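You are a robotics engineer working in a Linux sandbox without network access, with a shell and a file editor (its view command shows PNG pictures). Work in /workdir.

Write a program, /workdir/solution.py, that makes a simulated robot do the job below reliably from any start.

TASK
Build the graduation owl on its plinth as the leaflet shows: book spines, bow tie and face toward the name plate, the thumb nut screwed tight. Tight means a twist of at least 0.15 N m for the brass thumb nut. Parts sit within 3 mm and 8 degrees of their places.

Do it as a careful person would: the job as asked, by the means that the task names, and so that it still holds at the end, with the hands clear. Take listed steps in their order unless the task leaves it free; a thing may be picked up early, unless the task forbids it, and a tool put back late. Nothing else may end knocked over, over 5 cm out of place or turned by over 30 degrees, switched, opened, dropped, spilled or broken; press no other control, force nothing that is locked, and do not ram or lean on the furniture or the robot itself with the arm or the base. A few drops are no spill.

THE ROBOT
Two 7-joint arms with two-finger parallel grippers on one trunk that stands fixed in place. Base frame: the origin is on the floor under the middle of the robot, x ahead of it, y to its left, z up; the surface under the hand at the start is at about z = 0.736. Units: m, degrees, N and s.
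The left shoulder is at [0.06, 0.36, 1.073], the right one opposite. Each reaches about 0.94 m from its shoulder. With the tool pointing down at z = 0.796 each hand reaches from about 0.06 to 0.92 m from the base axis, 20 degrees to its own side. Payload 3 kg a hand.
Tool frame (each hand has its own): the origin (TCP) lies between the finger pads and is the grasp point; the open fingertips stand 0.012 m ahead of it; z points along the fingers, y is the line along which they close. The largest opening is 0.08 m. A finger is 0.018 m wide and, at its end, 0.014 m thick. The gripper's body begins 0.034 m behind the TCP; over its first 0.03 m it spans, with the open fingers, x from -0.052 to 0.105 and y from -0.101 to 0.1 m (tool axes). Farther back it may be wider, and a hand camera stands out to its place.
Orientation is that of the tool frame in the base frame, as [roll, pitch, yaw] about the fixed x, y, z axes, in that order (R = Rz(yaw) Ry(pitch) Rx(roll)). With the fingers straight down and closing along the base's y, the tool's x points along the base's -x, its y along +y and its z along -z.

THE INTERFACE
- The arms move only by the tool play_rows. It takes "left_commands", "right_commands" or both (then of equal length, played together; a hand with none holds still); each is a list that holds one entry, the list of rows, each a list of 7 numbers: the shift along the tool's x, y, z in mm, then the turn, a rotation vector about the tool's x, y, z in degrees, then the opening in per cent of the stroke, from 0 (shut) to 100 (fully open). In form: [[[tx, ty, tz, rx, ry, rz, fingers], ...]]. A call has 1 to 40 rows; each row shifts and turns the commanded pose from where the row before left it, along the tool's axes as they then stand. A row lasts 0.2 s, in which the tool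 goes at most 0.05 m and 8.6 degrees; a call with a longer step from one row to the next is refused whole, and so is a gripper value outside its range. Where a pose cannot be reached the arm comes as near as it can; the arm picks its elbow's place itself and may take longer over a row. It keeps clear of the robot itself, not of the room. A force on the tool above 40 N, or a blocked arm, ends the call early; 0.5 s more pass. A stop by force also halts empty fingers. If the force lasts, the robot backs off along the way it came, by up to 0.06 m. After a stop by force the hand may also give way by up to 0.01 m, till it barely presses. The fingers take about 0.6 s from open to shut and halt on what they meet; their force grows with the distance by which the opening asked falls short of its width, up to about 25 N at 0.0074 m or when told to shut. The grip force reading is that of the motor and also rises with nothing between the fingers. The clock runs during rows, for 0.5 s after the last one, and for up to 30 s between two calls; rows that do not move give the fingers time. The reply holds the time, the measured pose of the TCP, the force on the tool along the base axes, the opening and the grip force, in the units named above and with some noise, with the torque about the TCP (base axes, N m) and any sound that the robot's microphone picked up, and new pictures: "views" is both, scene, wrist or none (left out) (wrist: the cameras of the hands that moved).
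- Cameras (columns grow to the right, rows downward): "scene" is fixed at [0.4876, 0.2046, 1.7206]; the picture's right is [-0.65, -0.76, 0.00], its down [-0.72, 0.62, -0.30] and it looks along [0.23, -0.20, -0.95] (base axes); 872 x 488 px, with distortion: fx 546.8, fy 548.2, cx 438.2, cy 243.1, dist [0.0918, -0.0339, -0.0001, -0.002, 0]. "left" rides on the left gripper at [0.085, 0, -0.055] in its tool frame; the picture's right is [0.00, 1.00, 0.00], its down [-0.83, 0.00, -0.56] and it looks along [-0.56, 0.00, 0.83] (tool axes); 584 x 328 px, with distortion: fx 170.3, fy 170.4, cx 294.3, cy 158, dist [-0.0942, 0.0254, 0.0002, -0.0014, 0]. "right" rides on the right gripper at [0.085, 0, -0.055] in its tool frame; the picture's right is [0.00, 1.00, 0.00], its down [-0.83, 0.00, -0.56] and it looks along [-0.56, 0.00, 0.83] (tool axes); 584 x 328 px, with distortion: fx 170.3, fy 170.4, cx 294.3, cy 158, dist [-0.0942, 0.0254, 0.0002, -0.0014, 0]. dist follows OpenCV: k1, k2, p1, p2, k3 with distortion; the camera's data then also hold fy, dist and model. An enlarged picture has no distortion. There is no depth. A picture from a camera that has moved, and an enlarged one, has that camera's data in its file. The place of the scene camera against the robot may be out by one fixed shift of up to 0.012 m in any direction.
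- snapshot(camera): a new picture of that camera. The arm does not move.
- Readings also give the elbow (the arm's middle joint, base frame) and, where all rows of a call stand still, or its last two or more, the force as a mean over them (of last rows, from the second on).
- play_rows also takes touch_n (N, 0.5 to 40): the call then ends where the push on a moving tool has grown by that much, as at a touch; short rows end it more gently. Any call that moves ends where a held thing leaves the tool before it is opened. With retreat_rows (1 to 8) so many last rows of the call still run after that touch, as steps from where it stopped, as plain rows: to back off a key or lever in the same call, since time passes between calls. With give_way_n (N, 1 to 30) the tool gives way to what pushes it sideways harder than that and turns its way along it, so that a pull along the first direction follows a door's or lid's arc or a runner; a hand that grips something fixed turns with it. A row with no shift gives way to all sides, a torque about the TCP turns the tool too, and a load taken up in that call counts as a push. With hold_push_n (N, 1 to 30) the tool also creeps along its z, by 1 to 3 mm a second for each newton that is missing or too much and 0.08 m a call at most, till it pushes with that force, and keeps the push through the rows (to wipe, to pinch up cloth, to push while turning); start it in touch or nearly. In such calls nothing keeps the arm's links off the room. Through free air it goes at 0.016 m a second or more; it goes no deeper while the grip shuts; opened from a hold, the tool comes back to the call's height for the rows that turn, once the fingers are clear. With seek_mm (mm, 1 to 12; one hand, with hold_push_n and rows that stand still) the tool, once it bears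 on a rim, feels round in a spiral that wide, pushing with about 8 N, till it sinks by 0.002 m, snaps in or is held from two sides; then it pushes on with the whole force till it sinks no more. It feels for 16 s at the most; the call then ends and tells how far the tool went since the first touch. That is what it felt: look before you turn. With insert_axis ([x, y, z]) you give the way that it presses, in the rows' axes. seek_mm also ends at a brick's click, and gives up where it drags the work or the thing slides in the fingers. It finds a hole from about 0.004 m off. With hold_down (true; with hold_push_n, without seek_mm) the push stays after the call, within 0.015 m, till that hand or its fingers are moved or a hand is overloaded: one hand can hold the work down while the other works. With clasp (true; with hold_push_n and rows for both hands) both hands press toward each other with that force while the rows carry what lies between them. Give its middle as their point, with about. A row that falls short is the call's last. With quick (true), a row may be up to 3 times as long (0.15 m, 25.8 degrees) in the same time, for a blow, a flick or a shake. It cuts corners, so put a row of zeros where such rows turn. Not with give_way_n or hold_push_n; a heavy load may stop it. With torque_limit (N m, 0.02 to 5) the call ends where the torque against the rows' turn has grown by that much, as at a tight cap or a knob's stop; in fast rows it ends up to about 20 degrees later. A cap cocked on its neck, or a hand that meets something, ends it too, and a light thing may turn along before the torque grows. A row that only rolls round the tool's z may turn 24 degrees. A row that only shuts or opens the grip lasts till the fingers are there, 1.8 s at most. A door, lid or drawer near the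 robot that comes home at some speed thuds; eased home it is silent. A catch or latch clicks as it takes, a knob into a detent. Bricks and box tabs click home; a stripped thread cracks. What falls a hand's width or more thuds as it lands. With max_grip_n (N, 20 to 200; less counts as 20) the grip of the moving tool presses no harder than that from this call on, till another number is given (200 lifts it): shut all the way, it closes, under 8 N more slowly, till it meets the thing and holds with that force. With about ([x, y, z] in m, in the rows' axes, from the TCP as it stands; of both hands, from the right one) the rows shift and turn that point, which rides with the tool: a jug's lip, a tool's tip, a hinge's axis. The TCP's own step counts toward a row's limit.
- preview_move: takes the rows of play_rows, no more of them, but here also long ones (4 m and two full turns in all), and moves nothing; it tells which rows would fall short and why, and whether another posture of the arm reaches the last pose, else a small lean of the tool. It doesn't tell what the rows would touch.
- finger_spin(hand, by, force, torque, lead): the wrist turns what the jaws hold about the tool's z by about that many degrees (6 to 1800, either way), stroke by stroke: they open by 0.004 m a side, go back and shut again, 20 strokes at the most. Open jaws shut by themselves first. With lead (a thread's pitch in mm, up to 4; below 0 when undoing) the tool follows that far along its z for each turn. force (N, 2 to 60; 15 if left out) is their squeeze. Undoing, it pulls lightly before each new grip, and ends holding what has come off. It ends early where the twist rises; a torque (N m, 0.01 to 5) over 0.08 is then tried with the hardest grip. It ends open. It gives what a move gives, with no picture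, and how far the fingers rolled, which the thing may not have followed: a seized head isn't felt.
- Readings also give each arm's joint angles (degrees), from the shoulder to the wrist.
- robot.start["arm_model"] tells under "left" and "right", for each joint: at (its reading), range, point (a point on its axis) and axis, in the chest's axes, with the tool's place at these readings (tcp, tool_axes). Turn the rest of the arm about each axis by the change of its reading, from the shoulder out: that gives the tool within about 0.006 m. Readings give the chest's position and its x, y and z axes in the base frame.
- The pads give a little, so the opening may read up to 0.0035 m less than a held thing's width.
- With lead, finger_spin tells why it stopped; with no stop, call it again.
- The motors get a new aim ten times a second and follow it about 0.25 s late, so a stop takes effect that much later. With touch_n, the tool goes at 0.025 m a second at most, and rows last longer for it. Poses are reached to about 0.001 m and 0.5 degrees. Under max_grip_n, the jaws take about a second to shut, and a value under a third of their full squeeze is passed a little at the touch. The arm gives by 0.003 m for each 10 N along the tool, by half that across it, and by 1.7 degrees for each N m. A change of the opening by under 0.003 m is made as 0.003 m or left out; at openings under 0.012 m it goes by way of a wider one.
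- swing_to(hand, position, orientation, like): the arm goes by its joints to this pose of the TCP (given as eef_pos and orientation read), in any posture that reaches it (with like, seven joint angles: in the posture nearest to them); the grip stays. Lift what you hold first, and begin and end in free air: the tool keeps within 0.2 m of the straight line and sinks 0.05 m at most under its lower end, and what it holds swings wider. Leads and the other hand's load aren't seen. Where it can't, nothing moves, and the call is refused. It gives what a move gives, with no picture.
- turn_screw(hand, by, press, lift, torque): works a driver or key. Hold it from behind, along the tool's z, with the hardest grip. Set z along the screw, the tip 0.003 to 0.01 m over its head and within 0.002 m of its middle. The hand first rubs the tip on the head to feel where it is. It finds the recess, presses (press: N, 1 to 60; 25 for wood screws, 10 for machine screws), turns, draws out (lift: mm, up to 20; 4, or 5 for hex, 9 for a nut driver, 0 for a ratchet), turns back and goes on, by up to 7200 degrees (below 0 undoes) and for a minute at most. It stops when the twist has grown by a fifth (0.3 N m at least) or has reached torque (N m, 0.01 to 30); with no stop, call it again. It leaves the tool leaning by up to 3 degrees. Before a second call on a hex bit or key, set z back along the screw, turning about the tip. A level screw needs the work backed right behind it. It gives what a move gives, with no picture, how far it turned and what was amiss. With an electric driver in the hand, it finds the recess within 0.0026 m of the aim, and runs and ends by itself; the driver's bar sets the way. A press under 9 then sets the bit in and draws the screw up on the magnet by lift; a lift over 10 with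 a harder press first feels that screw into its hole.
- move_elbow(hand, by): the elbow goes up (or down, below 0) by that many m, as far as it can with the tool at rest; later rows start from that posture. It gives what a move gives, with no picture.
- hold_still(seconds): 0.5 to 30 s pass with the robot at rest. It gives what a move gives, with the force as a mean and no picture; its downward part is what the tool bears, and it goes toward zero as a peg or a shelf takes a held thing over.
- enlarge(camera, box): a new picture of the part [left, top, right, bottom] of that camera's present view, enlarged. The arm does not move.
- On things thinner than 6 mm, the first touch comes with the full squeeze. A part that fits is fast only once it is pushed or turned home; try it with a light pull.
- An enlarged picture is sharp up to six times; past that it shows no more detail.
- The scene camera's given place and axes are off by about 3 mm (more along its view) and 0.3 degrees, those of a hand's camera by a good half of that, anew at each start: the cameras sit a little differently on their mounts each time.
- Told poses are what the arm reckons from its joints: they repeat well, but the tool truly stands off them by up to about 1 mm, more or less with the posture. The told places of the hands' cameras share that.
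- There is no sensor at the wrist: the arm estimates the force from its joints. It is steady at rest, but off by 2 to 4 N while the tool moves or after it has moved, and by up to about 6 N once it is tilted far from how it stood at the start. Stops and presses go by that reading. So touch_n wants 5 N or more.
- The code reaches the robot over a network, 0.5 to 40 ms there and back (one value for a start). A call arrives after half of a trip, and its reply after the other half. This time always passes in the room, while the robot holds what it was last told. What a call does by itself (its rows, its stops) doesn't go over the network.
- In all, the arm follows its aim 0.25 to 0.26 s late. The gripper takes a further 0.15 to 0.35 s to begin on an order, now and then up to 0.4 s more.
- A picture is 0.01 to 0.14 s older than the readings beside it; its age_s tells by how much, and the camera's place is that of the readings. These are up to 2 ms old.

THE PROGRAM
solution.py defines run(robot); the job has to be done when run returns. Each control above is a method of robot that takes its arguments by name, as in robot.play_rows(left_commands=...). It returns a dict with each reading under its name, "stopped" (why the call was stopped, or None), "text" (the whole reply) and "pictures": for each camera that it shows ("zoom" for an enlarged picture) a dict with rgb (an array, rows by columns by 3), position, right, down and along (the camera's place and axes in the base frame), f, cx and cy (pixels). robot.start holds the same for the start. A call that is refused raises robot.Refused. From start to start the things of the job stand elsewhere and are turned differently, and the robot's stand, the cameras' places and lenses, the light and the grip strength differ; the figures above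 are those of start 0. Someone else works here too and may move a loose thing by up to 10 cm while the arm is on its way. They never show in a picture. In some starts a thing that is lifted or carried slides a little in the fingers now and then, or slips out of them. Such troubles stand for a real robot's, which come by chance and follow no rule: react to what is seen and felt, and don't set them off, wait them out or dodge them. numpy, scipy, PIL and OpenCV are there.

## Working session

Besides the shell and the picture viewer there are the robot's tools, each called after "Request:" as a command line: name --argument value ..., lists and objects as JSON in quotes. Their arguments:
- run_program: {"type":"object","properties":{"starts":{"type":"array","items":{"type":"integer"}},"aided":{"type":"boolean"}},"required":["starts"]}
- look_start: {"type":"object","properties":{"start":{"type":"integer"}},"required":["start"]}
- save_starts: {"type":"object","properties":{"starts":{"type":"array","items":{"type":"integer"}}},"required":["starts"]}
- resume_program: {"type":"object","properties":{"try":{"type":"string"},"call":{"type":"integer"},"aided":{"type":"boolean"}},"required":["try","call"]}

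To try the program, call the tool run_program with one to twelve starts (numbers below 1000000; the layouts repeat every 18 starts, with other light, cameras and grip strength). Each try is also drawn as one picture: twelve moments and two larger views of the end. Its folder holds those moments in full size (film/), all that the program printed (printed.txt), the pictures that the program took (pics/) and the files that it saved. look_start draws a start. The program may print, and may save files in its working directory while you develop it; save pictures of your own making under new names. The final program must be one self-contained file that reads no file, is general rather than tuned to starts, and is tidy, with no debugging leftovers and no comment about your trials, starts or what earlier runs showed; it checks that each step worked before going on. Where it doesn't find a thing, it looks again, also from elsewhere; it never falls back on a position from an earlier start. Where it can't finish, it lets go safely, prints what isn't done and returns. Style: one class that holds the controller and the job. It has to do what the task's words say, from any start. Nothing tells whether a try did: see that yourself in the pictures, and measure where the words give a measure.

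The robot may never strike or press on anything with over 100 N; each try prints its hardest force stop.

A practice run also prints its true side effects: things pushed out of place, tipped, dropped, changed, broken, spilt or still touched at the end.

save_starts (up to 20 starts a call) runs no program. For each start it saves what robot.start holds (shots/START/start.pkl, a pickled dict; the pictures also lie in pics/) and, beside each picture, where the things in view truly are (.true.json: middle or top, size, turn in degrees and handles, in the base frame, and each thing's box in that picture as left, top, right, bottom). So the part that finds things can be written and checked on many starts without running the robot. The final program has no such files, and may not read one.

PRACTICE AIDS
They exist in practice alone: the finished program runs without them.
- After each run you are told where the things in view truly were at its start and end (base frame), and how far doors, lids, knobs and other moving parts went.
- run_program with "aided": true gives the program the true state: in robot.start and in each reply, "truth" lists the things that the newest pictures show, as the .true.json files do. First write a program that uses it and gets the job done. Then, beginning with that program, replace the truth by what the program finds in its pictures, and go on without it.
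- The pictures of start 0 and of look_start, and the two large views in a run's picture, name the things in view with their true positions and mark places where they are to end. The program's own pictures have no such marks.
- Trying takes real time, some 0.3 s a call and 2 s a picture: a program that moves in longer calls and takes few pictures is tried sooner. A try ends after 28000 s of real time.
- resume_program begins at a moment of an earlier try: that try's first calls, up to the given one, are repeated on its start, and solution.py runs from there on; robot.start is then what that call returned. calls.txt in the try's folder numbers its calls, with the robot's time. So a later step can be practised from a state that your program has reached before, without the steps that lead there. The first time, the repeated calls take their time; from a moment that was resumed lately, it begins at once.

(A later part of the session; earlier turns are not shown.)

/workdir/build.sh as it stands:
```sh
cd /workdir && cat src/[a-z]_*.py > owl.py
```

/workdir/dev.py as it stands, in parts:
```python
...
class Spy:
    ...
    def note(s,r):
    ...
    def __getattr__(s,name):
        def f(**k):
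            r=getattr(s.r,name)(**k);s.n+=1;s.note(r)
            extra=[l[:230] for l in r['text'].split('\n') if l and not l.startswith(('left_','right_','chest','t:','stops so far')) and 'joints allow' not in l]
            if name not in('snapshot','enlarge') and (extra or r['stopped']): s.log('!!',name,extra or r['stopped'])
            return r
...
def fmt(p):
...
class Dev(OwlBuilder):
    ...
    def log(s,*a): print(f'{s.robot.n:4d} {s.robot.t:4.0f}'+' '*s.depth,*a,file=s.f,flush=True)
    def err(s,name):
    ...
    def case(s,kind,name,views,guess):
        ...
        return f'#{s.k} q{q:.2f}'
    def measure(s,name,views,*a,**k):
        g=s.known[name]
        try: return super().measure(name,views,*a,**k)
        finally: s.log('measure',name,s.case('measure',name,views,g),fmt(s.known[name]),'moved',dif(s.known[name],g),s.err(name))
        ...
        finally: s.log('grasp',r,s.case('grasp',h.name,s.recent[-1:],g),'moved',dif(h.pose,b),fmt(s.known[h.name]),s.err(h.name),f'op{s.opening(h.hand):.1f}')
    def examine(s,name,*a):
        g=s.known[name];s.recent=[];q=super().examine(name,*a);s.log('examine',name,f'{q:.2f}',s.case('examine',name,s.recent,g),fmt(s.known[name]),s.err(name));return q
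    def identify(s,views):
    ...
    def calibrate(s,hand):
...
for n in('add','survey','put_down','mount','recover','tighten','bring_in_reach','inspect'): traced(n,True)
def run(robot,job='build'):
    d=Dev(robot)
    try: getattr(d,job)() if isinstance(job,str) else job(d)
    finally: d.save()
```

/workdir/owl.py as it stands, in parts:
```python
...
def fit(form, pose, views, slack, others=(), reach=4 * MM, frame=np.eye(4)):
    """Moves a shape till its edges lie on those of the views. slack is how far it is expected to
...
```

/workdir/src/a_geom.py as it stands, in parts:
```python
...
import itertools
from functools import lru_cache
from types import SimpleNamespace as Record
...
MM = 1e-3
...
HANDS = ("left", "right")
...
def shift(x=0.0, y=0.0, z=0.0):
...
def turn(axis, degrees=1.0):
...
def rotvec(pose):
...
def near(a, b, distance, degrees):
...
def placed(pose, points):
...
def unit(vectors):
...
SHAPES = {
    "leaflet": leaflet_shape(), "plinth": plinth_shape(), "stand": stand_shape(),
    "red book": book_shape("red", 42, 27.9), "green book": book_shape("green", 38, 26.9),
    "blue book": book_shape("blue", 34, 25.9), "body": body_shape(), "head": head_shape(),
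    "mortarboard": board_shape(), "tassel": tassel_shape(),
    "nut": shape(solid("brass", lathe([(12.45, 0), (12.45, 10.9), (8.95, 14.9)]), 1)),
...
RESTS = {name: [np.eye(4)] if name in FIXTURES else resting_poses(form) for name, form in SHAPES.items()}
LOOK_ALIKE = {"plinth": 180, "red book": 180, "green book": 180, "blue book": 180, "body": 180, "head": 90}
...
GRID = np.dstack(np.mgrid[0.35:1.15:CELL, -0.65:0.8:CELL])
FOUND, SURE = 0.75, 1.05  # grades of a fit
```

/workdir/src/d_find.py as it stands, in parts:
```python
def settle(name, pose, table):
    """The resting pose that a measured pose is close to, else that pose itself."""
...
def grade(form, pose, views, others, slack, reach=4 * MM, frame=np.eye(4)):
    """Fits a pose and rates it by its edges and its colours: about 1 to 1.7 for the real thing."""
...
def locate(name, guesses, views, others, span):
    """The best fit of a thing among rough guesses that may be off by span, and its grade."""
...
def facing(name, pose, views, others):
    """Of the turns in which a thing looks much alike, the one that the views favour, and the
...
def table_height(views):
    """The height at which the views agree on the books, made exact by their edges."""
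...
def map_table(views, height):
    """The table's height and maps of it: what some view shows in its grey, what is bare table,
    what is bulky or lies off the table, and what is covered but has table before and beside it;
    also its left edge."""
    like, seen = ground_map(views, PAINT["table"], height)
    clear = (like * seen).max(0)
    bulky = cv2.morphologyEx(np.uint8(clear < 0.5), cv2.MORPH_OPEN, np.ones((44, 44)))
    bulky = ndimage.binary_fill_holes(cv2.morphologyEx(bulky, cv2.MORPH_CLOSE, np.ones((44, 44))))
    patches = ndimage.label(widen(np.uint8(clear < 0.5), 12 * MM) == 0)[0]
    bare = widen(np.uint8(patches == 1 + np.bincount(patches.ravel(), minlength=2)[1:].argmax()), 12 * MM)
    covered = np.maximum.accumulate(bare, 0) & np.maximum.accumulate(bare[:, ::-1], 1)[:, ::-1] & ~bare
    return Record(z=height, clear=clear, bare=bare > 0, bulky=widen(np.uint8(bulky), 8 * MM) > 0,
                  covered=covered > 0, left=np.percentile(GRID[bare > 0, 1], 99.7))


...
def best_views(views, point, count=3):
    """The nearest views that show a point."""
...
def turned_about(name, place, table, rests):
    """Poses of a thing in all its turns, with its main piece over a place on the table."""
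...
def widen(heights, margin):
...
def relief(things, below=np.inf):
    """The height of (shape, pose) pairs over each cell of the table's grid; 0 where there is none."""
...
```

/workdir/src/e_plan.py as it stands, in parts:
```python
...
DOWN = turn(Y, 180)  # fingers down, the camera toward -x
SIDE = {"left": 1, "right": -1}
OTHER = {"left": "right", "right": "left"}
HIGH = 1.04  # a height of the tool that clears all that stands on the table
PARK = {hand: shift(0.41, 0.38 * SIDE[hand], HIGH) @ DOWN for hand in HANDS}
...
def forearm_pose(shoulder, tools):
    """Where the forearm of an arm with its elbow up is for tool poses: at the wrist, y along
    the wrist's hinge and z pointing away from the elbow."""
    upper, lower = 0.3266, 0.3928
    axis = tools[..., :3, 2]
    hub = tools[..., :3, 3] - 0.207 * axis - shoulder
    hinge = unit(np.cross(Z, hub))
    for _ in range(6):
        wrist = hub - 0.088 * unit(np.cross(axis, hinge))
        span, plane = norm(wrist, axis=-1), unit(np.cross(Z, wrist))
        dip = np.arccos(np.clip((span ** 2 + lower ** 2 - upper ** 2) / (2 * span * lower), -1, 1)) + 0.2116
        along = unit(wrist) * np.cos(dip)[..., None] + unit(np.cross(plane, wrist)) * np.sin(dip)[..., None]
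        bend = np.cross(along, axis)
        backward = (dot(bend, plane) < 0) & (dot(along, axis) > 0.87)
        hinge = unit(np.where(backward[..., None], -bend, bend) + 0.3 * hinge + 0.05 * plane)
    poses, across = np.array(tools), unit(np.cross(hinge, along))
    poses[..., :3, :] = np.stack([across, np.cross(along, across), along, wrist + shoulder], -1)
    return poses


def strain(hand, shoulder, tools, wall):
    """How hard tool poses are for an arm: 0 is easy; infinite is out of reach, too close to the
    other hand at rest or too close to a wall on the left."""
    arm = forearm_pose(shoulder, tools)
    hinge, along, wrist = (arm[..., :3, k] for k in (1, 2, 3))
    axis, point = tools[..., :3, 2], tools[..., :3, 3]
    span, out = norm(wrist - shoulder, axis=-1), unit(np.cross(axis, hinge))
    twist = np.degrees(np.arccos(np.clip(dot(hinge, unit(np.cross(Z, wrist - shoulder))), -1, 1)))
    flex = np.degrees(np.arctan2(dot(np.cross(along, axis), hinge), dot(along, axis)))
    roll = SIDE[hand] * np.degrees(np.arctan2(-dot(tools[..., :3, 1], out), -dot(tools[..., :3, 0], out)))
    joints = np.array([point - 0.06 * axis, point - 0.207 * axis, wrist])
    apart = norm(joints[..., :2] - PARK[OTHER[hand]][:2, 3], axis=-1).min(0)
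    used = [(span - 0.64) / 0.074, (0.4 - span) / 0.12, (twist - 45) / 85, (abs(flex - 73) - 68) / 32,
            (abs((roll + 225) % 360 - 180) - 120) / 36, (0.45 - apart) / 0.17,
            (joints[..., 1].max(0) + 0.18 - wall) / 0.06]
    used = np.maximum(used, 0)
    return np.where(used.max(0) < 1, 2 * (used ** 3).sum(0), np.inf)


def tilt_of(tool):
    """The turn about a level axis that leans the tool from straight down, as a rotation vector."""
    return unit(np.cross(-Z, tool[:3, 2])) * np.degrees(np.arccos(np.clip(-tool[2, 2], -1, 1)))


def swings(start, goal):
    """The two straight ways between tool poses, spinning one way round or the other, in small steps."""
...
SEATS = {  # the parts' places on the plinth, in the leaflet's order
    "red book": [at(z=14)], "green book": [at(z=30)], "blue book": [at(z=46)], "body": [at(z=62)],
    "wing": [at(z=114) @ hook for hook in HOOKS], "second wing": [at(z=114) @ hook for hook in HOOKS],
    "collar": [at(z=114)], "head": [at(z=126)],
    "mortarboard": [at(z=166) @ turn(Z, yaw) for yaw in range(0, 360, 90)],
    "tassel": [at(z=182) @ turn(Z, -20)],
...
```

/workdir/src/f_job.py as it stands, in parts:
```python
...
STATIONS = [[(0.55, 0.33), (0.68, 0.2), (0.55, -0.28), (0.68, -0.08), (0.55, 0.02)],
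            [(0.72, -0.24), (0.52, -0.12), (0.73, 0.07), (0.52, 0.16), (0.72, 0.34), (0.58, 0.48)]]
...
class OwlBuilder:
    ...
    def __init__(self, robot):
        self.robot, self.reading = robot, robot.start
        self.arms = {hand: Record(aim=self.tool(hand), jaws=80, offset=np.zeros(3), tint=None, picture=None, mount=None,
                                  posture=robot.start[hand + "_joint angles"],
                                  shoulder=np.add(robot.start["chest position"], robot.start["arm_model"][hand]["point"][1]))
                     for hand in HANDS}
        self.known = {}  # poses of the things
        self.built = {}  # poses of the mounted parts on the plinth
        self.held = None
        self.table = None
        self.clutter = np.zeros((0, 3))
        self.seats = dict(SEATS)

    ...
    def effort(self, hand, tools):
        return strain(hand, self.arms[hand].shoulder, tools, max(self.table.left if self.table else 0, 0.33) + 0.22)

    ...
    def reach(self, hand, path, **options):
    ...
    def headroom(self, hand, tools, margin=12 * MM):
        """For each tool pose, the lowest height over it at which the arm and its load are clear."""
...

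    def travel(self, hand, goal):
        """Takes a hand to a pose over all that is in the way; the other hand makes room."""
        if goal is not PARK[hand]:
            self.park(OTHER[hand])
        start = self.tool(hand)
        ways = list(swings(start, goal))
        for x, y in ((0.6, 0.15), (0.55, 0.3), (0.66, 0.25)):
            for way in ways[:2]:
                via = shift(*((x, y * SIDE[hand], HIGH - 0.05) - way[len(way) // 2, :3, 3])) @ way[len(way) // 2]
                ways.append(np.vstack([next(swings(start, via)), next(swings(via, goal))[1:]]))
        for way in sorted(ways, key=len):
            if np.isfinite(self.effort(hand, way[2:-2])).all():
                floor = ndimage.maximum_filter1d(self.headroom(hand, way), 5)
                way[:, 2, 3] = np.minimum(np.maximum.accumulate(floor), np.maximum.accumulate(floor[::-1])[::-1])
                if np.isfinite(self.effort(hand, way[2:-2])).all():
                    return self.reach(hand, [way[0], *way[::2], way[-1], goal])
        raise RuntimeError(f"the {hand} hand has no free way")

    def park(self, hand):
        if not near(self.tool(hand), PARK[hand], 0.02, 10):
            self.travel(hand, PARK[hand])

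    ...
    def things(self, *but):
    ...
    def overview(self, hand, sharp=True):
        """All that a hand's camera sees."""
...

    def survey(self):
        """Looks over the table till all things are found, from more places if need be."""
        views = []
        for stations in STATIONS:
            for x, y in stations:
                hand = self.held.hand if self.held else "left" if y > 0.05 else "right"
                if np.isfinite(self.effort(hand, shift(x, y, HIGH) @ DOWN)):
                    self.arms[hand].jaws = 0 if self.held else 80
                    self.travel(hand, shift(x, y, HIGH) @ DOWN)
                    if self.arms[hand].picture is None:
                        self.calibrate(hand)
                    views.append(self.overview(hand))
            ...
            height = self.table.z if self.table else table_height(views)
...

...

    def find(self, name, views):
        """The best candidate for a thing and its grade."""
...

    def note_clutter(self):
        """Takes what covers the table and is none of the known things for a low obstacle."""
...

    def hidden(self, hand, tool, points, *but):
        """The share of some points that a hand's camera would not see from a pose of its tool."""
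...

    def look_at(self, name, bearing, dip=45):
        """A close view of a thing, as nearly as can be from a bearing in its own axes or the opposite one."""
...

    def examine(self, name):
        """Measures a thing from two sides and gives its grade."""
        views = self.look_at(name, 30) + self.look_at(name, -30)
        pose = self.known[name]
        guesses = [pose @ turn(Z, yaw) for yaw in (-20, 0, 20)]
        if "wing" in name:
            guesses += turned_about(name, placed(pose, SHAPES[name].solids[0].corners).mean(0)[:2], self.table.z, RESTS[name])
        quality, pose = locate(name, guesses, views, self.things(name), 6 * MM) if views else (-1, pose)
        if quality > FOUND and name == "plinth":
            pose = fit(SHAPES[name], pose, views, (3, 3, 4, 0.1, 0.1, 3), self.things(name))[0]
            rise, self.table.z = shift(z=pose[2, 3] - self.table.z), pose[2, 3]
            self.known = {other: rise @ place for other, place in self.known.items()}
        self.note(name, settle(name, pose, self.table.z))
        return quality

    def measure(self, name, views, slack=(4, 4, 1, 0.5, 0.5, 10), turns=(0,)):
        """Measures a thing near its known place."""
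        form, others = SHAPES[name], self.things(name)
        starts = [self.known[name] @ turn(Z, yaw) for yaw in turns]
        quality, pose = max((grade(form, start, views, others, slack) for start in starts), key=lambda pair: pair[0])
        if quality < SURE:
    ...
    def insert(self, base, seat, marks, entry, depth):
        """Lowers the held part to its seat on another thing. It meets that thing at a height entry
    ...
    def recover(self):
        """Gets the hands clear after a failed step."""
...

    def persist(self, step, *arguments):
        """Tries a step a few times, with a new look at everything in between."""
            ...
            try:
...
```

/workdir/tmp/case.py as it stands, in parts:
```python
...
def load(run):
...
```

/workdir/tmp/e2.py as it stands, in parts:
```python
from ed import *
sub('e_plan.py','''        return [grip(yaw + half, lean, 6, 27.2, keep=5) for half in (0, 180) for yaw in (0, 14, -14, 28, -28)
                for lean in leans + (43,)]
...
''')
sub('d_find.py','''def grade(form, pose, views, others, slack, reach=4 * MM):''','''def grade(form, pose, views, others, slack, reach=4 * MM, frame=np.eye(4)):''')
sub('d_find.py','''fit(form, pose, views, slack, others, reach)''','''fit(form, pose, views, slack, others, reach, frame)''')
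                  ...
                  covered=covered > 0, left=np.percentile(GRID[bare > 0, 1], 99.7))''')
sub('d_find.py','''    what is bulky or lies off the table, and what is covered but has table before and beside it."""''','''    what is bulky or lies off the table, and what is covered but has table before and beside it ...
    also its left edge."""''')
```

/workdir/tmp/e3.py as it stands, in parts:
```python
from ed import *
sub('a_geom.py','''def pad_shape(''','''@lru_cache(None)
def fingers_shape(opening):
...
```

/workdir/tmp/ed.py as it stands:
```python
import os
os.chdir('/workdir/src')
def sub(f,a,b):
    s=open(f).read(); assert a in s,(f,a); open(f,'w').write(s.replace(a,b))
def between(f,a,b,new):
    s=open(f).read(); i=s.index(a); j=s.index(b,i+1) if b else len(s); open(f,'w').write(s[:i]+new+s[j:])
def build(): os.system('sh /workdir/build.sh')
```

```bash
cd /workdir/tmp && cat > t2.py <<'EOF'
from case import *
L,AM,CH=pickle.load(open('/workdir/runs/011_start9/walk.pkl','rb'))
def fk(h,q):
    m=AM[h];T=shift(*CH);P=[];A=[]
    for a,p,d in zip(np.array(m['axis']),np.array(m['point']),np.array(q)-m['at']):
        P.append(placed(T,p[None])[0]);A.append(T[:3,:3]@a);T=T@shift(*p)@turn(a,d)@shift(*-p)
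    E=shift(*m['tcp']);E[:3,:3]=np.transpose(m['tool_axes']);return T@E,np.array(P),np.array(A)
def track(h,q,path,W=np.ones(7),pull=0,damp=1e-3,q0=None,lim=0):
    q=np.array(q,float);R=np.array(AM[h]['range'])
    for g in path:
        for it in range(4):
            T,P,A=fk(h,q);J=np.r_[np.cross(A,T[:3,3]-P).T,A.T*.3];e=np.r_[g[:3,3]-T[:3,3],.3*np.radians(rotvec(g@inv(T)))]
            Ji=(W[:,None]*J.T)@inv(J*W@J.T+damp**2*np.eye(6))
            u=(q-R.mean(1))/(np.ptp(R,axis=1)/2)
            z=pull*(q0-q)-lim*np.sign(u)*np.maximum(abs(u)-.7,0)
            q=np.clip(q+np.degrees(Ji@e)+(it<2)*(np.eye(7)-Ji@J)@z,*R.T)
    return q
def swivel(h,q):
    T,P,A=fk(h,q);w=unit(P[4]-P[1]);n=unit(np.cross(Z,w));e=P[3]-P[1];return np.degrees(np.arctan2(e@n,e@np.cross(w,n)))
def ev(**k):
    E=[];D=[]
    for a,b in zip(L,L[1:]):
        if a[0]!=b[0] or not b[5]: continue
        q=track(a[0],a[3],b[6][1:],q0=np.array(AM[a[0]]['at']),**k);E.append(swivel(a[0],q)-swivel(a[0],b[3]));D.append(swivel(a[0],b[3])-swivel(a[0],a[3]))
    return np.array(E),np.array(D)
if __name__=='__main__':
  for k in [{},dict(pull=.003),dict(pull=.01),dict(lim=2),dict(lim=6),dict(damp=.03)]:
    E,D=ev(**k);print(k,np.percentile(abs(E),[50,75,90,100]),np.percentile(abs(D),[50,75,90,100]))
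  E,D=ev();print(np.c_[E,D,[swivel(l[0],l[3]) for l in L[:len(E)]]].round().astype(int).T)
EOF
python t2.py
```

```text
{} [ 0.42  0.68  1.22 15.19] [ 2.84  5.67 10.79 28.8 ]
{'pull': 0.003} [ 2.21  4.28  5.1  11.58] [ 2.84  5.67 10.79 28.8 ]
{'pull': 0.01} [ 5.59 12.59 14.5  16.13] [ 2.84  5.67 10.79 28.8 ]
{'lim': 2} [ 0.43  0.73  1.28 12.75] [ 2.84  5.67 10.79 28.8 ]
{'lim': 6} [0.45 0.76 1.29 8.46] [ 2.84  5.67 10.79 28.8 ]
{'damp': 0.03} [ 0.43  0.69  1.22 15.19] [ 2.84  5.67 10.79 28.8 ]
[[   0    0    0    0    0    0    0    1    0    0    0    0    0    0    0    0   -1    1    1   -1    1    0   -2    1    1    0    0    0    0    1   -1    0    0
     0    1    0    0    0    0    0    0   -1    1    0    0   -1    1   -1    1    0    1    0   -4   -1    1   -1    1   -1    1    0    1    8  -10   -4   -6  -11
   -15   -3    0   -1    0    0   -1    0    0   -1    1   -1    0    0    0    0    0    0    0   -1    0    0    0    0    0    1    0   -1    0    1    0    0    0
     1    0    0   -1    0    0    1    0    1   -1    0    0    0   -1    1    0   -1    0    0    1    0   -1]
 [  -1   -2    0   -2   -5  -22   -6   -1   -6   -1   -1    0    0    1    1    2    4    0   -3   -1   -2   -2    0   -2   -2    9    4   -3   -3   -4    0   -3   -3
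    -3   -4   -1   -1   -2   -3   -4   -4    0   12    8   -3   -2   -3   -1   -1    0   -8   -7    1   14   11    3   -1    0   -2   -3   -5  -15   17    0   -2   -1
     2    0   29   25   -4  -11    4    2    1    1   -5   -2    0    1    1    3    3    4    4    4    0    2   -7   -5   -4   -5   -1    9   11    2    3    2    1
    -2   -9   -7   -5   -6   -6   -7   -9    3    6    6    4    2   15    4   -5  -17  -25  -15    7    8    9]
 [   0   -1   -4   -4   -5  -10  -32  -39  -40  -46  -47  -48  -48  -48  -47  -46  -45  -41  -41  -43  -44  -46  -49  -49  -51  -53  -44  -40  -43  -46  -49  -49  -52
   -55  -59  -62  -63  -65  -67  -70  -74  -78  -79  -67  -59  -62  -63  -66  -67  -68  -68  -76  -83  -81  -67  -56  -53  -54  -55  -57  -60  -66  -81 -101  -84  -83
   -85  -86  -85  -84  -56  -31  -34  -45  -41  -40  -39  -38  -43  -46  -46  -45  -44  -41  -38  -34  -30  -27    0    1    3   -4   -9  -13  -19  -19  -10    0    2
     6    8    9    7   -1   -8  -13  -19  -25  -32  -41  -38  -32  -27  -23  -21   -6   -2   -7  -24  -49  -63]]
```

```bash
cd /workdir/tmp && cat > e4.py <<'EOF'
from ed import *
sub('e_plan.py','''        bend = np.cross(along, axis)
        backward = (dot(bend, plane) < 0) & (dot(along, axis) > 0.87)
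        hinge = unit(np.where(backward[..., None], -bend, bend) + 0.3 * hinge + 0.05 * plane)
''','''        straight = np.clip(dot(along, axis), 0, 1)[..., None] ** 2  # near a straight wrist the elbow helps out
        hinge = unit(np.cross(along, axis) + 0.8 * straight * plane + 0.3 * hinge)
''')
sub('e_plan.py','''def tilt_of(''','''def kinematics(model, angles):
    """The tool's pose, and a point and the axis of each joint, for joint angles; in the chest's axes."""
    link, points, axes = np.eye(4), [], []
    for point, axis, angle in zip(np.array(model["point"]), np.array(model["axis"]), angles - model["at"]):
        points.append(link[:3, :3] @ point + link[:3, 3])
        axes.append(link[:3, :3] @ axis)
        link = link @ shift(*point) @ turn(axis, angle) @ shift(*-point)
    tool = shift(*model["tcp"])
    tool[:3, :3] = np.transpose(model["tool_axes"])
    return link @ tool, np.array(points), np.array(axes)


def rehearse(model, angles, way):
    """Follows tool poses with the least motion of the joints, as the arm does. Gives the largest
    miss, how near (in degrees) a joint gets to its end, and the places of the elbow."""
    angles, (low, high) = np.array(angles, float), np.transpose(model["range"])
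    misses, spare, elbows = [], [], []
    for goal in way:
        for _ in range(3):
            tool, points, axes = kinematics(model, angles)
            rates = np.r_[np.cross(axes, tool[:3, 3] - points).T, 0.3 * axes.T]
            miss = np.r_[goal[:3, 3] - tool[:3, 3], 0.3 * np.radians(rotvec(goal @ inv(tool)))]
            angles += np.degrees(rates.T @ np.linalg.solve(rates @ rates.T + 2e-4 * np.eye(6), miss))
        misses.append(norm(miss))
        spare.append(min(*(angles - low), *(high - angles)))
        elbows.append(points[3])
    return max(misses), min(spare), np.array(elbows)


def tilt_of(''')
build()
EOF
python e4.py && cat > t3.py <<'EOF'
from t2 import *
rng=np.random.default_rng(0);h='right';q0=[-3.2,-33.6,-0.1,155.8,-0.1,57.7,-3.1];R=[]
sh=np.array([.06,-.36,1.073]);t=time.time()
while len(R)<300:
    az=rng.uniform(-180,180);tilt=rng.choice([0,20,35,50,50,65])
    g=shift(rng.uniform(.53,.9),rng.uniform(-.35,.3),rng.choice([.75,.85,.97]))@turn(Z,az)@turn(Y,-tilt)@turn(Z,rng.uniform(0,360))@DOWN
    s=strain(h,sh,g,9)
    if not np.isfinite(s) and rng.random()<.6: continue
    r=max((rehearse(AM[h],q0,shift(z=-1.073)@w[::2]) for w in swings(PARK[h],g)),key=lambda r:r[1]-1e4*r[0])
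    R.append((min(s,99),r[0]*1e3,r[1],az,tilt,*g[:3,3],r[2][-1,1]))
R=np.array(R);print(time.time()-t)
for a,b in((0,.5),(.5,1),(1,1.5),(1.5,2),(2,9),(9,100)):
    m=(R[:,0]>=a)&(R[:,0]<b);print(a,m.sum(),'ok',((R[m,1]<1)&(R[m,2]>0)).mean().round(2),'miss',(R[m,1]>1).mean().round(2),'spare',np.percentile(R[m,2],[0,10,50]))
print(R[(R[:,0]<9)&((R[:,1]>1)|(R[:,2]<0))])
EOF
python t3.py
```

```text
14.392922401428223
0 141 ok 0.94 miss 0.05 spare [-18.75  15.62  18.17]
0.5 22 ok 0.91 miss 0.05 spare [-13.54   1.36  18.17]
1 14 ok 0.93 miss 0.07 spare [-0.25  5.02 18.17]
1.5 12 ok 0.75 miss 0.17 spare [-29.47   2.68  14.8 ]
2 6 ok 0.83 miss 0.17 spare [-20.24  -1.09  18.17]
9 105 ok 0.17 miss 0.8 spare [-2002.47  -187.94   -14.17]
[[  0.2    1.2   12.41  49.31  50.     0.55  -0.34   0.75  -0.32]
 [  1.5    0.13 -29.47  31.    65.     0.83   0.01   0.85  -0.29]
 [  0.5    1.24 -18.75  16.47  65.     0.76  -0.1    0.85  -0.37]
 [  0.06   2.24  15.09  -8.85  50.     0.67  -0.1    0.75  -0.28]
 [  1.88   1.19  18.17 171.45  50.     0.56   0.08   0.85  -0.21]
 [  0.01   0.12  -1.91  47.56  50.     0.76  -0.19   0.75  -0.3 ]
 [  0.09   3.6   -9.42   1.76  50.     0.7   -0.16   0.75  -0.08]
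 [  1.     4.08  -0.25 -21.56  65.     0.53  -0.24   0.85  -0.04]
 [  0.34   2.08  -2.36  11.27  65.     0.74  -0.27   0.97  -0.31]
 [  0.02   2.09   7.03   6.83  35.     0.63  -0.21   0.97  -0.35]
 [  0.72   1.73 -13.54  -4.66  65.     0.59  -0.26   0.97  -0.1 ]
 [  0.68   0.51 -12.41  36.72  50.     0.53  -0.06   0.85  -0.29]
 [  0.23   1.44  12.73   7.96  50.     0.61  -0.07   0.75  -0.21]
 [  1.9    1.37  18.17 138.3    0.     0.81  -0.11   0.97  -0.27]
 [  3.63   5.3  -20.24  40.97  65.     0.58   0.17   0.97  -0.16]]
```

```bash
cd /workdir/tmp && cat > e5.py <<'EOF'
from ed import *
sub('e_plan.py','''(twist - 45) / 85, (abs(flex - 73) - 68) / 32,
            (abs((roll + 225) % 360 - 180) - 120) / 36, (0.45 - apart) / 0.17,
            (joints[..., 1].max(0) + 0.18 - wall) / 0.06]''','''(twist - 45) / 85, (abs(flex - 73) - 48) / 50,
            (abs((roll + 225) % 360 - 180) - 120) / 36, (0.45 - apart) / 0.17,
            (joints[..., 1].max(0) + 0.18 - wall) / 0.06]''')
sub('e_plan.py','''    joints = np.array([point - 0.06 * axis, point - 0.207 * axis, wrist])
    apart = norm(joints[..., :2] - PARK[OTHER[hand]][:2, 3], axis=-1).min(0)
''','''    joints = np.array([point - 0.06 * axis, point - 0.207 * axis, wrist])
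''')
sub('e_plan.py','''(0.45 - apart) / 0.17,
            (joints[..., 1].max(0) + 0.18 - wall) / 0.06]''','''crowding(hand, joints, wall).max(0)]''')
sub('e_plan.py','''def strain(hand, shoulder, tools, wall):
    """How hard tool poses are for an arm: 0 is easy; infinite is out of reach, too close to the
    other hand at rest or too close to a wall on the left."""
''','''def crowding(hand, joints, wall):
    """How near joints are to the other hand at rest or to a wall on the left; over 1 is too near."""
    apart = norm(joints[..., :2] - PARK[OTHER[hand]][:2, 3], axis=-1)
    return np.maximum((0.45 - apart) / 0.17, (joints[..., 1] + 0.18 - wall) / 0.06)


def strain(hand, shoulder, tools, wall):
    """How hard tool poses are for an arm: 0 is easy, infinite is out of reach or crowded."""
''')
sub('d_find.py',''', left=np.percentile(GRID[bare > 0, 1], 99.7))''',')')
sub('d_find.py''',''' beside it;
    also its left edge."""''',''' beside it."""''')
sub('f_job.py','''tools, max(self.table.left if self.table else 0, 0.33) + 0.22)''','''tools, self.wall)''')
sub('f_job.py','''        self.table = None
''','''        self.table = None
        self.wall = 0.55  # the room is free at least this far to the left
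''')
between('f_job.py','        self.arms = {hand: Record(','        self.known = {}','''        self.chest = shift(*robot.start["chest position"])
        self.arms = {hand: Record(model=model, shoulder=self.chest[:3, 3] + model["point"][1], aim=self.tool(hand),
                                  jaws=80, picture=None, mount=None, offset=np.zeros(3), tint=None)
                     for hand, model in robot.start["arm_model"].items() if hand in HANDS}
''')
between('f_job.py','    def travel(','    def park(','''    def toil(self, hand, way):
        """What it costs an arm to follow tool poses from its present posture."""
        miss, spare, elbows = rehearse(self.arms[hand].model, self.reading[hand + "_joint angles"], inv(self.chest) @ way)
        joints = np.array([placed(self.chest, elbows), way[:, :3, 3], way[:, :3, 3] - 0.207 * way[:, :3, 2]])
        crowded = crowding(hand, joints, self.wall).max(0)
        if crowded.max() > max(1.2, crowded[0] + 0.1):
            return np.inf
        return len(way) / 15 + miss / (3 * MM) + max(0, 10 - spare) / 4

    def travel(self, hand, goal):
        """Takes a hand to a pose over all that is in the way; the other hand makes room."""
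        if goal is not PARK[hand]:
            self.park(OTHER[hand])
        start, options = self.tool(hand), []
        for way in swings(start, goal):
            bow = np.sin(np.linspace(0, np.pi, len(way)))[:, None] ** 2
            inward = np.array([0.62, 0.2 * SIDE[hand]]) - way[len(way) // 2, :2, 3]
            for share in (0, 1) if len(way) > 12 else (0,):
                way = way.copy()
                way[:, :2, 3] += share * bow * inward
                options.append((self.toil(hand, way[::2]) + share, way))
            if options[0][0] < 2:
                break
        cost, way = min(options, key=lambda option: option[0])
        if cost > 25:
            raise RuntimeError(f"the {hand} hand has no free way")
        floor = ndimage.maximum_filter1d(self.headroom(hand, way), 5)
        way[:, 2, 3] = np.minimum(np.maximum.accumulate(floor), np.maximum.accumulate(floor[::-1])[::-1])
        self.reach(hand, [way[0], *way[::2], way[-1], goal], pace=40 if way[:, 1, 3].max() < self.wall - 0.16 else 20)
        self.raise_elbow(hand, 10 if goal is PARK[hand] else 35)

    def raise_elbow(self, hand, limit):
        """Brings the elbow back up if it has swung to a side by more than some degrees."""
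        points = kinematics(self.arms[hand].model, np.array(self.reading[hand + "_joint angles"]))[1]
        line, elbow = unit(points[4] - points[1]), points[3] - points[1]
        if unit(np.cross(line, elbow)) @ unit(np.cross(line, Z)) < np.cos(np.radians(limit)):
            with suppress(self.robot.Refused):
                self.reading = self.robot.move_elbow(hand=hand, by=0.25)

''')
sub('a_geom.py','from functools','from contextlib import suppress\nfrom functools')
between('f_job.py','    def survey(','    def find(','''    def survey(self, *wanted):
        """Looks over the table till the wanted things are found, from more places if need be."""
        views = []
        for stations in STATIONS:
            for x, y in stations:
                hand = self.held.hand if self.held else "left" if y > 0.05 else "right"
                if np.isfinite(self.effort(hand, shift(x, y, HIGH) @ DOWN)):
                    self.arms[hand].jaws = 0 if self.held else 80
                    self.travel(hand, shift(x, y, HIGH) @ DOWN)
                    if self.arms[hand].picture is None:
                        self.calibrate(hand)
                    views.append(self.overview(hand))
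                    views[-1].screens += [(SHAPES[self.held.name], self.known[self.held.name])] if self.held else []
            height = self.table.z if self.table else table_height(views)
            if height is None:
                continue
            self.table = map_table(views, height)
            doubtful = self.identify(views)
            self.note_room(doubtful)
            for name in doubtful:
                self.examine(name)
            if all(name in self.known for name in ("plinth", *wanted)):
                return
        if "plinth" not in self.known:
            raise RuntimeError("the plinth is not to be seen")

    def identify(self, views):
        """Finds the things in views of the table. Gives those that want a closer look."""
        doubtful = []
        for name in set(self.known) - {"leaflet", self.held and self.held.name, *self.built}:
            form, pose = SHAPES[name], self.known[name]
            closest = best_views(views, pose[:3, 3])
            if norm(closest[0].position - pose[:3, 3]) < 0.48:
                quality, self.known[name] = grade(form, pose, closest, self.things(name), (3, 3, 0.01, 0.01, 0.01, 5))
                if quality < FOUND:
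                    del self.known[name]
        for name in self.built:
            del self.known[name]
        for name in SHAPES:
            if name not in self.known and name not in self.built:
                quality, pose = self.find(name, views)
                if quality > FOUND - 0.25:
                    self.known[name] = settle(name, pose, self.table.z)
                    unclear = name in LOOK_ALIKE and facing(name, pose, views, self.things(name))[1] < 200
                    doubtful += [name] * bool(name != "leaflet" and (quality < 0.95 or unclear or name == "plinth"))
            if name == "plinth" and name in self.known:
                self.note(name, self.known[name])
        return doubtful

''')
between('f_job.py','    def note_clutter(','    def hidden(','''    def note_room(self, doubtful):
        """Takes what covers the table and is none of the known things for a low obstacle, and the
        room for free to a little beyond the things that are sure."""
        unknown = self.table.covered & (widen(relief(self.things()), 15 * MM) == 0)
        cells = GRID[ndimage.binary_opening(unknown, np.ones((9, 9)))][::3]
        self.clutter = np.c_[cells, np.full(len(cells), self.table.z + 32 * MM)]
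        for form, pose in self.things("leaflet", *doubtful):
            self.wall = max(self.wall, placed(pose, form.corners)[:, 1].max() + 0.23 * (pose[2, 3] < self.table.z + 0.05))

''')
between('f_job.py','    def examine(','    def measure(','''    def examine(self, name):
        """Measures a thing from two sides, and forgets it if it is not there."""
        views = self.look_at(name, 30) + self.look_at(name, -30)
        if not views:
            return
        form, pose = SHAPES[name], self.known[name]
        guesses = [pose @ turn(Z, yaw) for yaw in (-20, 0, 20)]
        if "wing" in name:
            guesses += turned_about(name, placed(pose, form.solids[0].corners).mean(0)[:2], self.table.z, RESTS[name])
        quality, pose = locate(name, guesses, views, self.things(name), 6 * MM)
        if quality < FOUND:
            del self.known[name]
            return
        if name == "plinth":
            pose = fit(form, pose, views, (3, 3, 4, 0.1, 0.1, 3), self.things(name))[0]
            rise, self.table.z = shift(z=pose[2, 3] - self.table.z), pose[2, 3]
            self.known = {other: rise @ place for other, place in self.known.items()}
        self.note(name, settle(name, pose, self.table.z))

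''')
between('f_job.py','    def persist(','def run(','''    def persist(self, step, *names):
        """Tries a step on some parts a few times, with a new look at everything in between."""
        for attempt in range(3):
            try:
                if attempt:
                    self.recover()
                    self.survey(*names)
                return step(*names)
            except (RuntimeError, self.robot.Refused) as trouble:
                print(f"Trouble: {trouble}.")
        raise RuntimeError("a step failed too often")

    def build(self):
        try:
            self.persist(self.survey, *SEATS)
            for name in SEATS:
                self.persist(self.add, name)
        except RuntimeError:
            print("Not done:", ", ".join(name for name in SEATS if name not in self.built))
        for hand in HANDS:
            self.park(hand)


''')
build()
sub('../dev.py','''q=super().examine(name,*a);s.log('examine',name,f'{q:.2f}',s.case('examine',name,s.recent,g),fmt(s.known[name]),s.err(name));return q''','''q=super().examine(name,*a);s.log('examine',name,s.case('examine',name,s.recent,g),fmt(s.known.get(name)),s.err(name));return q''')
sub('../dev.py','''            if name not in('snapshot','enlarge') and (extra or r['stopped']): s.log('!!',name,extra or r['stopped'])''','''            if name not in('snapshot','enlarge') and (extra or r['stopped']): s.log('!!',name,extra or r['stopped'],r.get(k.get('hand','')+'_joint angles',''))''')
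EOF
python e5.py && cd .. && cat > solution.py <<'EOF'
import sys; sys.path.insert(0,'/workdir')
from dev import run
EOF
cp solution.py tmp/devsol.py; python -c "import solution"
```

```text
(no output)
```

Request:
run_program --starts '[11]' --aided true

```text
start 11: the program crashed; ended at 29 s after 50 calls; force stops 0; side effects: none; picture: runs/012_start11/film.png
truly, at the start (base frame, m): owl plinth middle [0.643, -0.081, 0.845], turned 179.0 degrees; red wooden book middle [0.638, 0.092, 0.755], turned 120.0 degrees; green wooden book middle [0.622, 0.241, 0.755], turned -30.0 degrees; blue wooden book middle [0.901, 0.217, 0.755], turned -174.0 degrees; owl body middle [0.749, 0.214, 0.773], turned -100.0 degrees; owl wing middle [0.603, -0.245, 0.77], turned -171.0 degrees; owl wing middle [0.759, 0.031, 0.77], turned -106.0 degrees; bow tie collar middle [0.594, -0.341, 0.753], turned -97.0 degrees; owl head middle [0.805, -0.054, 0.767], turned -124.0 degrees; mortarboard middle [0.849, -0.302, 0.755], turned 167.0 degrees; gold tassel middle [0.704, -0.182, 0.783], turned -91.0 degrees; brass thumb nut middle [0.796, -0.189, 0.754], turned 130.0 degrees; wing stand middle [0.669, -0.18, 0.776], turned -91.0 degrees; crayon box middle [0.588, -0.408, 0.76], turned -95.0 degrees; raisin box middle [0.585, -0.503, 0.76], turned -92.0 degrees; gift tray middle [0.813, -0.51, 0.762], turned -92.0 degrees
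truly, at the end (base frame, m): owl plinth middle [0.643, -0.081, 0.845], turned 179.0 degrees; red wooden book middle [0.638, 0.092, 0.755], turned 120.0 degrees; green wooden book middle [0.622, 0.241, 0.755], turned -30.0 degrees; blue wooden book middle [0.901, 0.217, 0.755], turned -174.0 degrees; owl body middle [0.749, 0.214, 0.773], turned -100.0 degrees; owl wing middle [0.603, -0.245, 0.77], turned -171.0 degrees; owl wing middle [0.759, 0.031, 0.77], turned -106.0 degrees; bow tie collar middle [0.594, -0.341, 0.753], turned -97.0 degrees; owl head middle [0.805, -0.054, 0.767], turned -124.0 degrees; mortarboard middle [0.849, -0.302, 0.755], turned 167.0 degrees; gold tassel middle [0.704, -0.182, 0.783], turned -91.0 degrees; brass thumb nut middle [0.796, -0.189, 0.754], turned 130.0 degrees; wing stand middle [0.669, -0.18, 0.776], turned -91.0 degrees
Traceback (most recent call last):
  File "/workdir/dev.py", line 96, in run
    try: getattr(d,job)() if isinstance(job,str) else job(d)
         ~~~~~~~~~~~~~~^^
  File "/workdir/owl.py", line 1517, in build
    self.persist(self.survey, *SEATS)
    ~~~~~~~~~~~~^^^^^^^^^^^^^^^^^^^^^
  File "/workdir/owl.py", line 1510, in persist
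    return step(*names)
  File "/workdir/dev.py", line 84, in f
    try: r=getattr(OwlBuilder,name)(s,*a,**k)
           ~~~~~~~~~~~~~~~~~~~~~~~~^^^^^^^^^^
  File "/workdir/owl.py", line 1121, in survey
    doubtful = self.identify(views)
  File "/workdir/dev.py", line 68, in identify
    t=time.time();r=super().identify(views);s.log('identify',f'{time.time()-t:.0f}s z{s.table.z:.4f} left{s.table.left:.2f}','doubt',r,'missing',[n for n in SHAPES if n not in s.known],s.case('survey','plinth',views,None))
                                                                                                          ^^^^^^^^^^^^
AttributeError: 'types.SimpleNamespace' object has no attribute 'left'
```

```bash
cd /workdir && cut -c1-250 runs/012_start11/log.txt | sed 's/goal=([^)]*)//; s/  */ /g'
```

```text
 0 0 SURVEY red book green book blue book body wing second wing collar head mortarboard tassel nut
 6 9 calibrate left [-1.2 0.3 -0.1]
 27 22 calibrate right [ 0.7 1. -0.2]
 50 29 RAISED AttributeError("'types.SimpleNamespace' object has no attribute 'left'") ['survey:1121']
 50 29 END real 35 built 0
```

```bash
cd /workdir && sed -i 's/ left{s.table.left:.2f}/ wall{s.wall:.2f}/' dev.py && cat > tmp/lg.sh <<'EOF'
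cat /workdir/runs/$1*/log.txt | sed 's/goal=([^)]*)//; s/  */ /g; s/\[ /[/g; s/ \]/]/g; s/; the commanded pose[^]]*//; s/(the readings[^)]*)//' | cut -c1-${2:-220}
EOF
python -m pyflakes owl.py 2>&1 | head
```

```text
python3.13: No module named pyflakes
```

Request:
run_program --starts '[11]' --aided true

```text
start 11: the program crashed; ended at 285 s after 234 calls; force stops 0; side effects: none; picture: runs/013_start11/film.png
truly, at the start (base frame, m): owl plinth middle [0.643, -0.081, 0.845], turned 179.0 degrees; red wooden book middle [0.638, 0.092, 0.755], turned 120.0 degrees; green wooden book middle [0.622, 0.241, 0.755], turned -30.0 degrees; blue wooden book middle [0.901, 0.217, 0.755], turned -174.0 degrees; owl body middle [0.749, 0.214, 0.773], turned -100.0 degrees; owl wing middle [0.603, -0.245, 0.77], turned -171.0 degrees; owl wing middle [0.759, 0.031, 0.77], turned -106.0 degrees; bow tie collar middle [0.594, -0.341, 0.753], turned -97.0 degrees; owl head middle [0.805, -0.054, 0.767], turned -124.0 degrees; mortarboard middle [0.849, -0.302, 0.755], turned 167.0 degrees; gold tassel middle [0.704, -0.182, 0.783], turned -91.0 degrees; brass thumb nut middle [0.796, -0.189, 0.754], turned 130.0 degrees; wing stand middle [0.669, -0.18, 0.776], turned -91.0 degrees; crayon box middle [0.588, -0.408, 0.76], turned -95.0 degrees; raisin box middle [0.585, -0.503, 0.76], turned -92.0 degrees; gift tray middle [0.813, -0.51, 0.762], turned -92.0 degrees
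truly, at the end (base frame, m): owl plinth middle [0.643, -0.08, 0.845], turned 179.0 degrees; red wooden book middle [0.643, -0.08, 0.769], turned 177.0 degrees; green wooden book middle [0.643, -0.08, 0.785], turned 177.0 degrees; blue wooden book middle [0.643, -0.08, 0.801], turned 177.0 degrees; owl body middle [0.644, -0.079, 0.835], turned 179.0 degrees; owl wing middle [0.603, -0.245, 0.77], turned -171.0 degrees; owl wing middle [0.759, 0.031, 0.77], turned -106.0 degrees; bow tie collar middle [0.594, -0.341, 0.753], turned -97.0 degrees; owl head middle [0.805, -0.054, 0.767], turned -124.0 degrees; mortarboard middle [0.849, -0.302, 0.755], turned 167.0 degrees; gold tassel middle [0.704, -0.182, 0.783], turned -91.0 degrees; brass thumb nut middle [0.796, -0.189, 0.754], turned 130.0 degrees; crayon box middle [0.588, -0.408, 0.76], turned -95.0 degrees; raisin box middle [0.585, -0.503, 0.76], turned -92.0 degrees; sticker box middle [0.582, -0.598, 0.76], turned -89.0 degrees; wing stand middle [0.669, -0.18, 0.776], turned -91.0 degrees
Trouble: the left hand did not get there (stopped in row 6 (left hand): the held thing left the tool; the commanded pose is now the measured one).
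Trouble: the body is not where it was.
Trouble: the left hand did not get there (out of reach).
Trouble: the left hand did not get there (out of reach).
Not done: body, wing, second wing, collar, head, mortarboard, tassel, nut
Traceback (most recent call last):
  File "/workdir/dev.py", line 96, in run
    try: getattr(d,job)() if isinstance(job,str) else job(d)
         ~~~~~~~~~~~~~~^^
  File "/workdir/owl.py", line 1523, in build
    self.park(hand)
    ~~~~~~~~~^^^^^^
  File "/workdir/owl.py", line 1040, in park
    self.travel(hand, PARK[hand])
    ~~~~~~~~~~~^^^^^^^^^^^^^^^^^^
  File "/workdir/owl.py", line 1027, in travel
    self.reach(hand, [way[0], *way[::2], way[-1], goal], pace=40 if way[:, 1, 3].max() < self.wall - 0.16 else 20)
    ~~~~~~~~~~^^^^^^^^^^^^^^^^^^^^^^^^^^^^^^^^^^^^^^^^^^^^^^^^^^^^^^^^^^^^^^^^^^^^^^^^^^^^^^^^^^^^^^^^^^^^^^^^^^^^
  File "/workdir/owl.py", line 976, in reach
    raise RuntimeError(f"the {hand} hand did not get there ({self.reading['stopped'] or 'out of reach'})")
RuntimeError: the left hand did not get there (out of reach)
```

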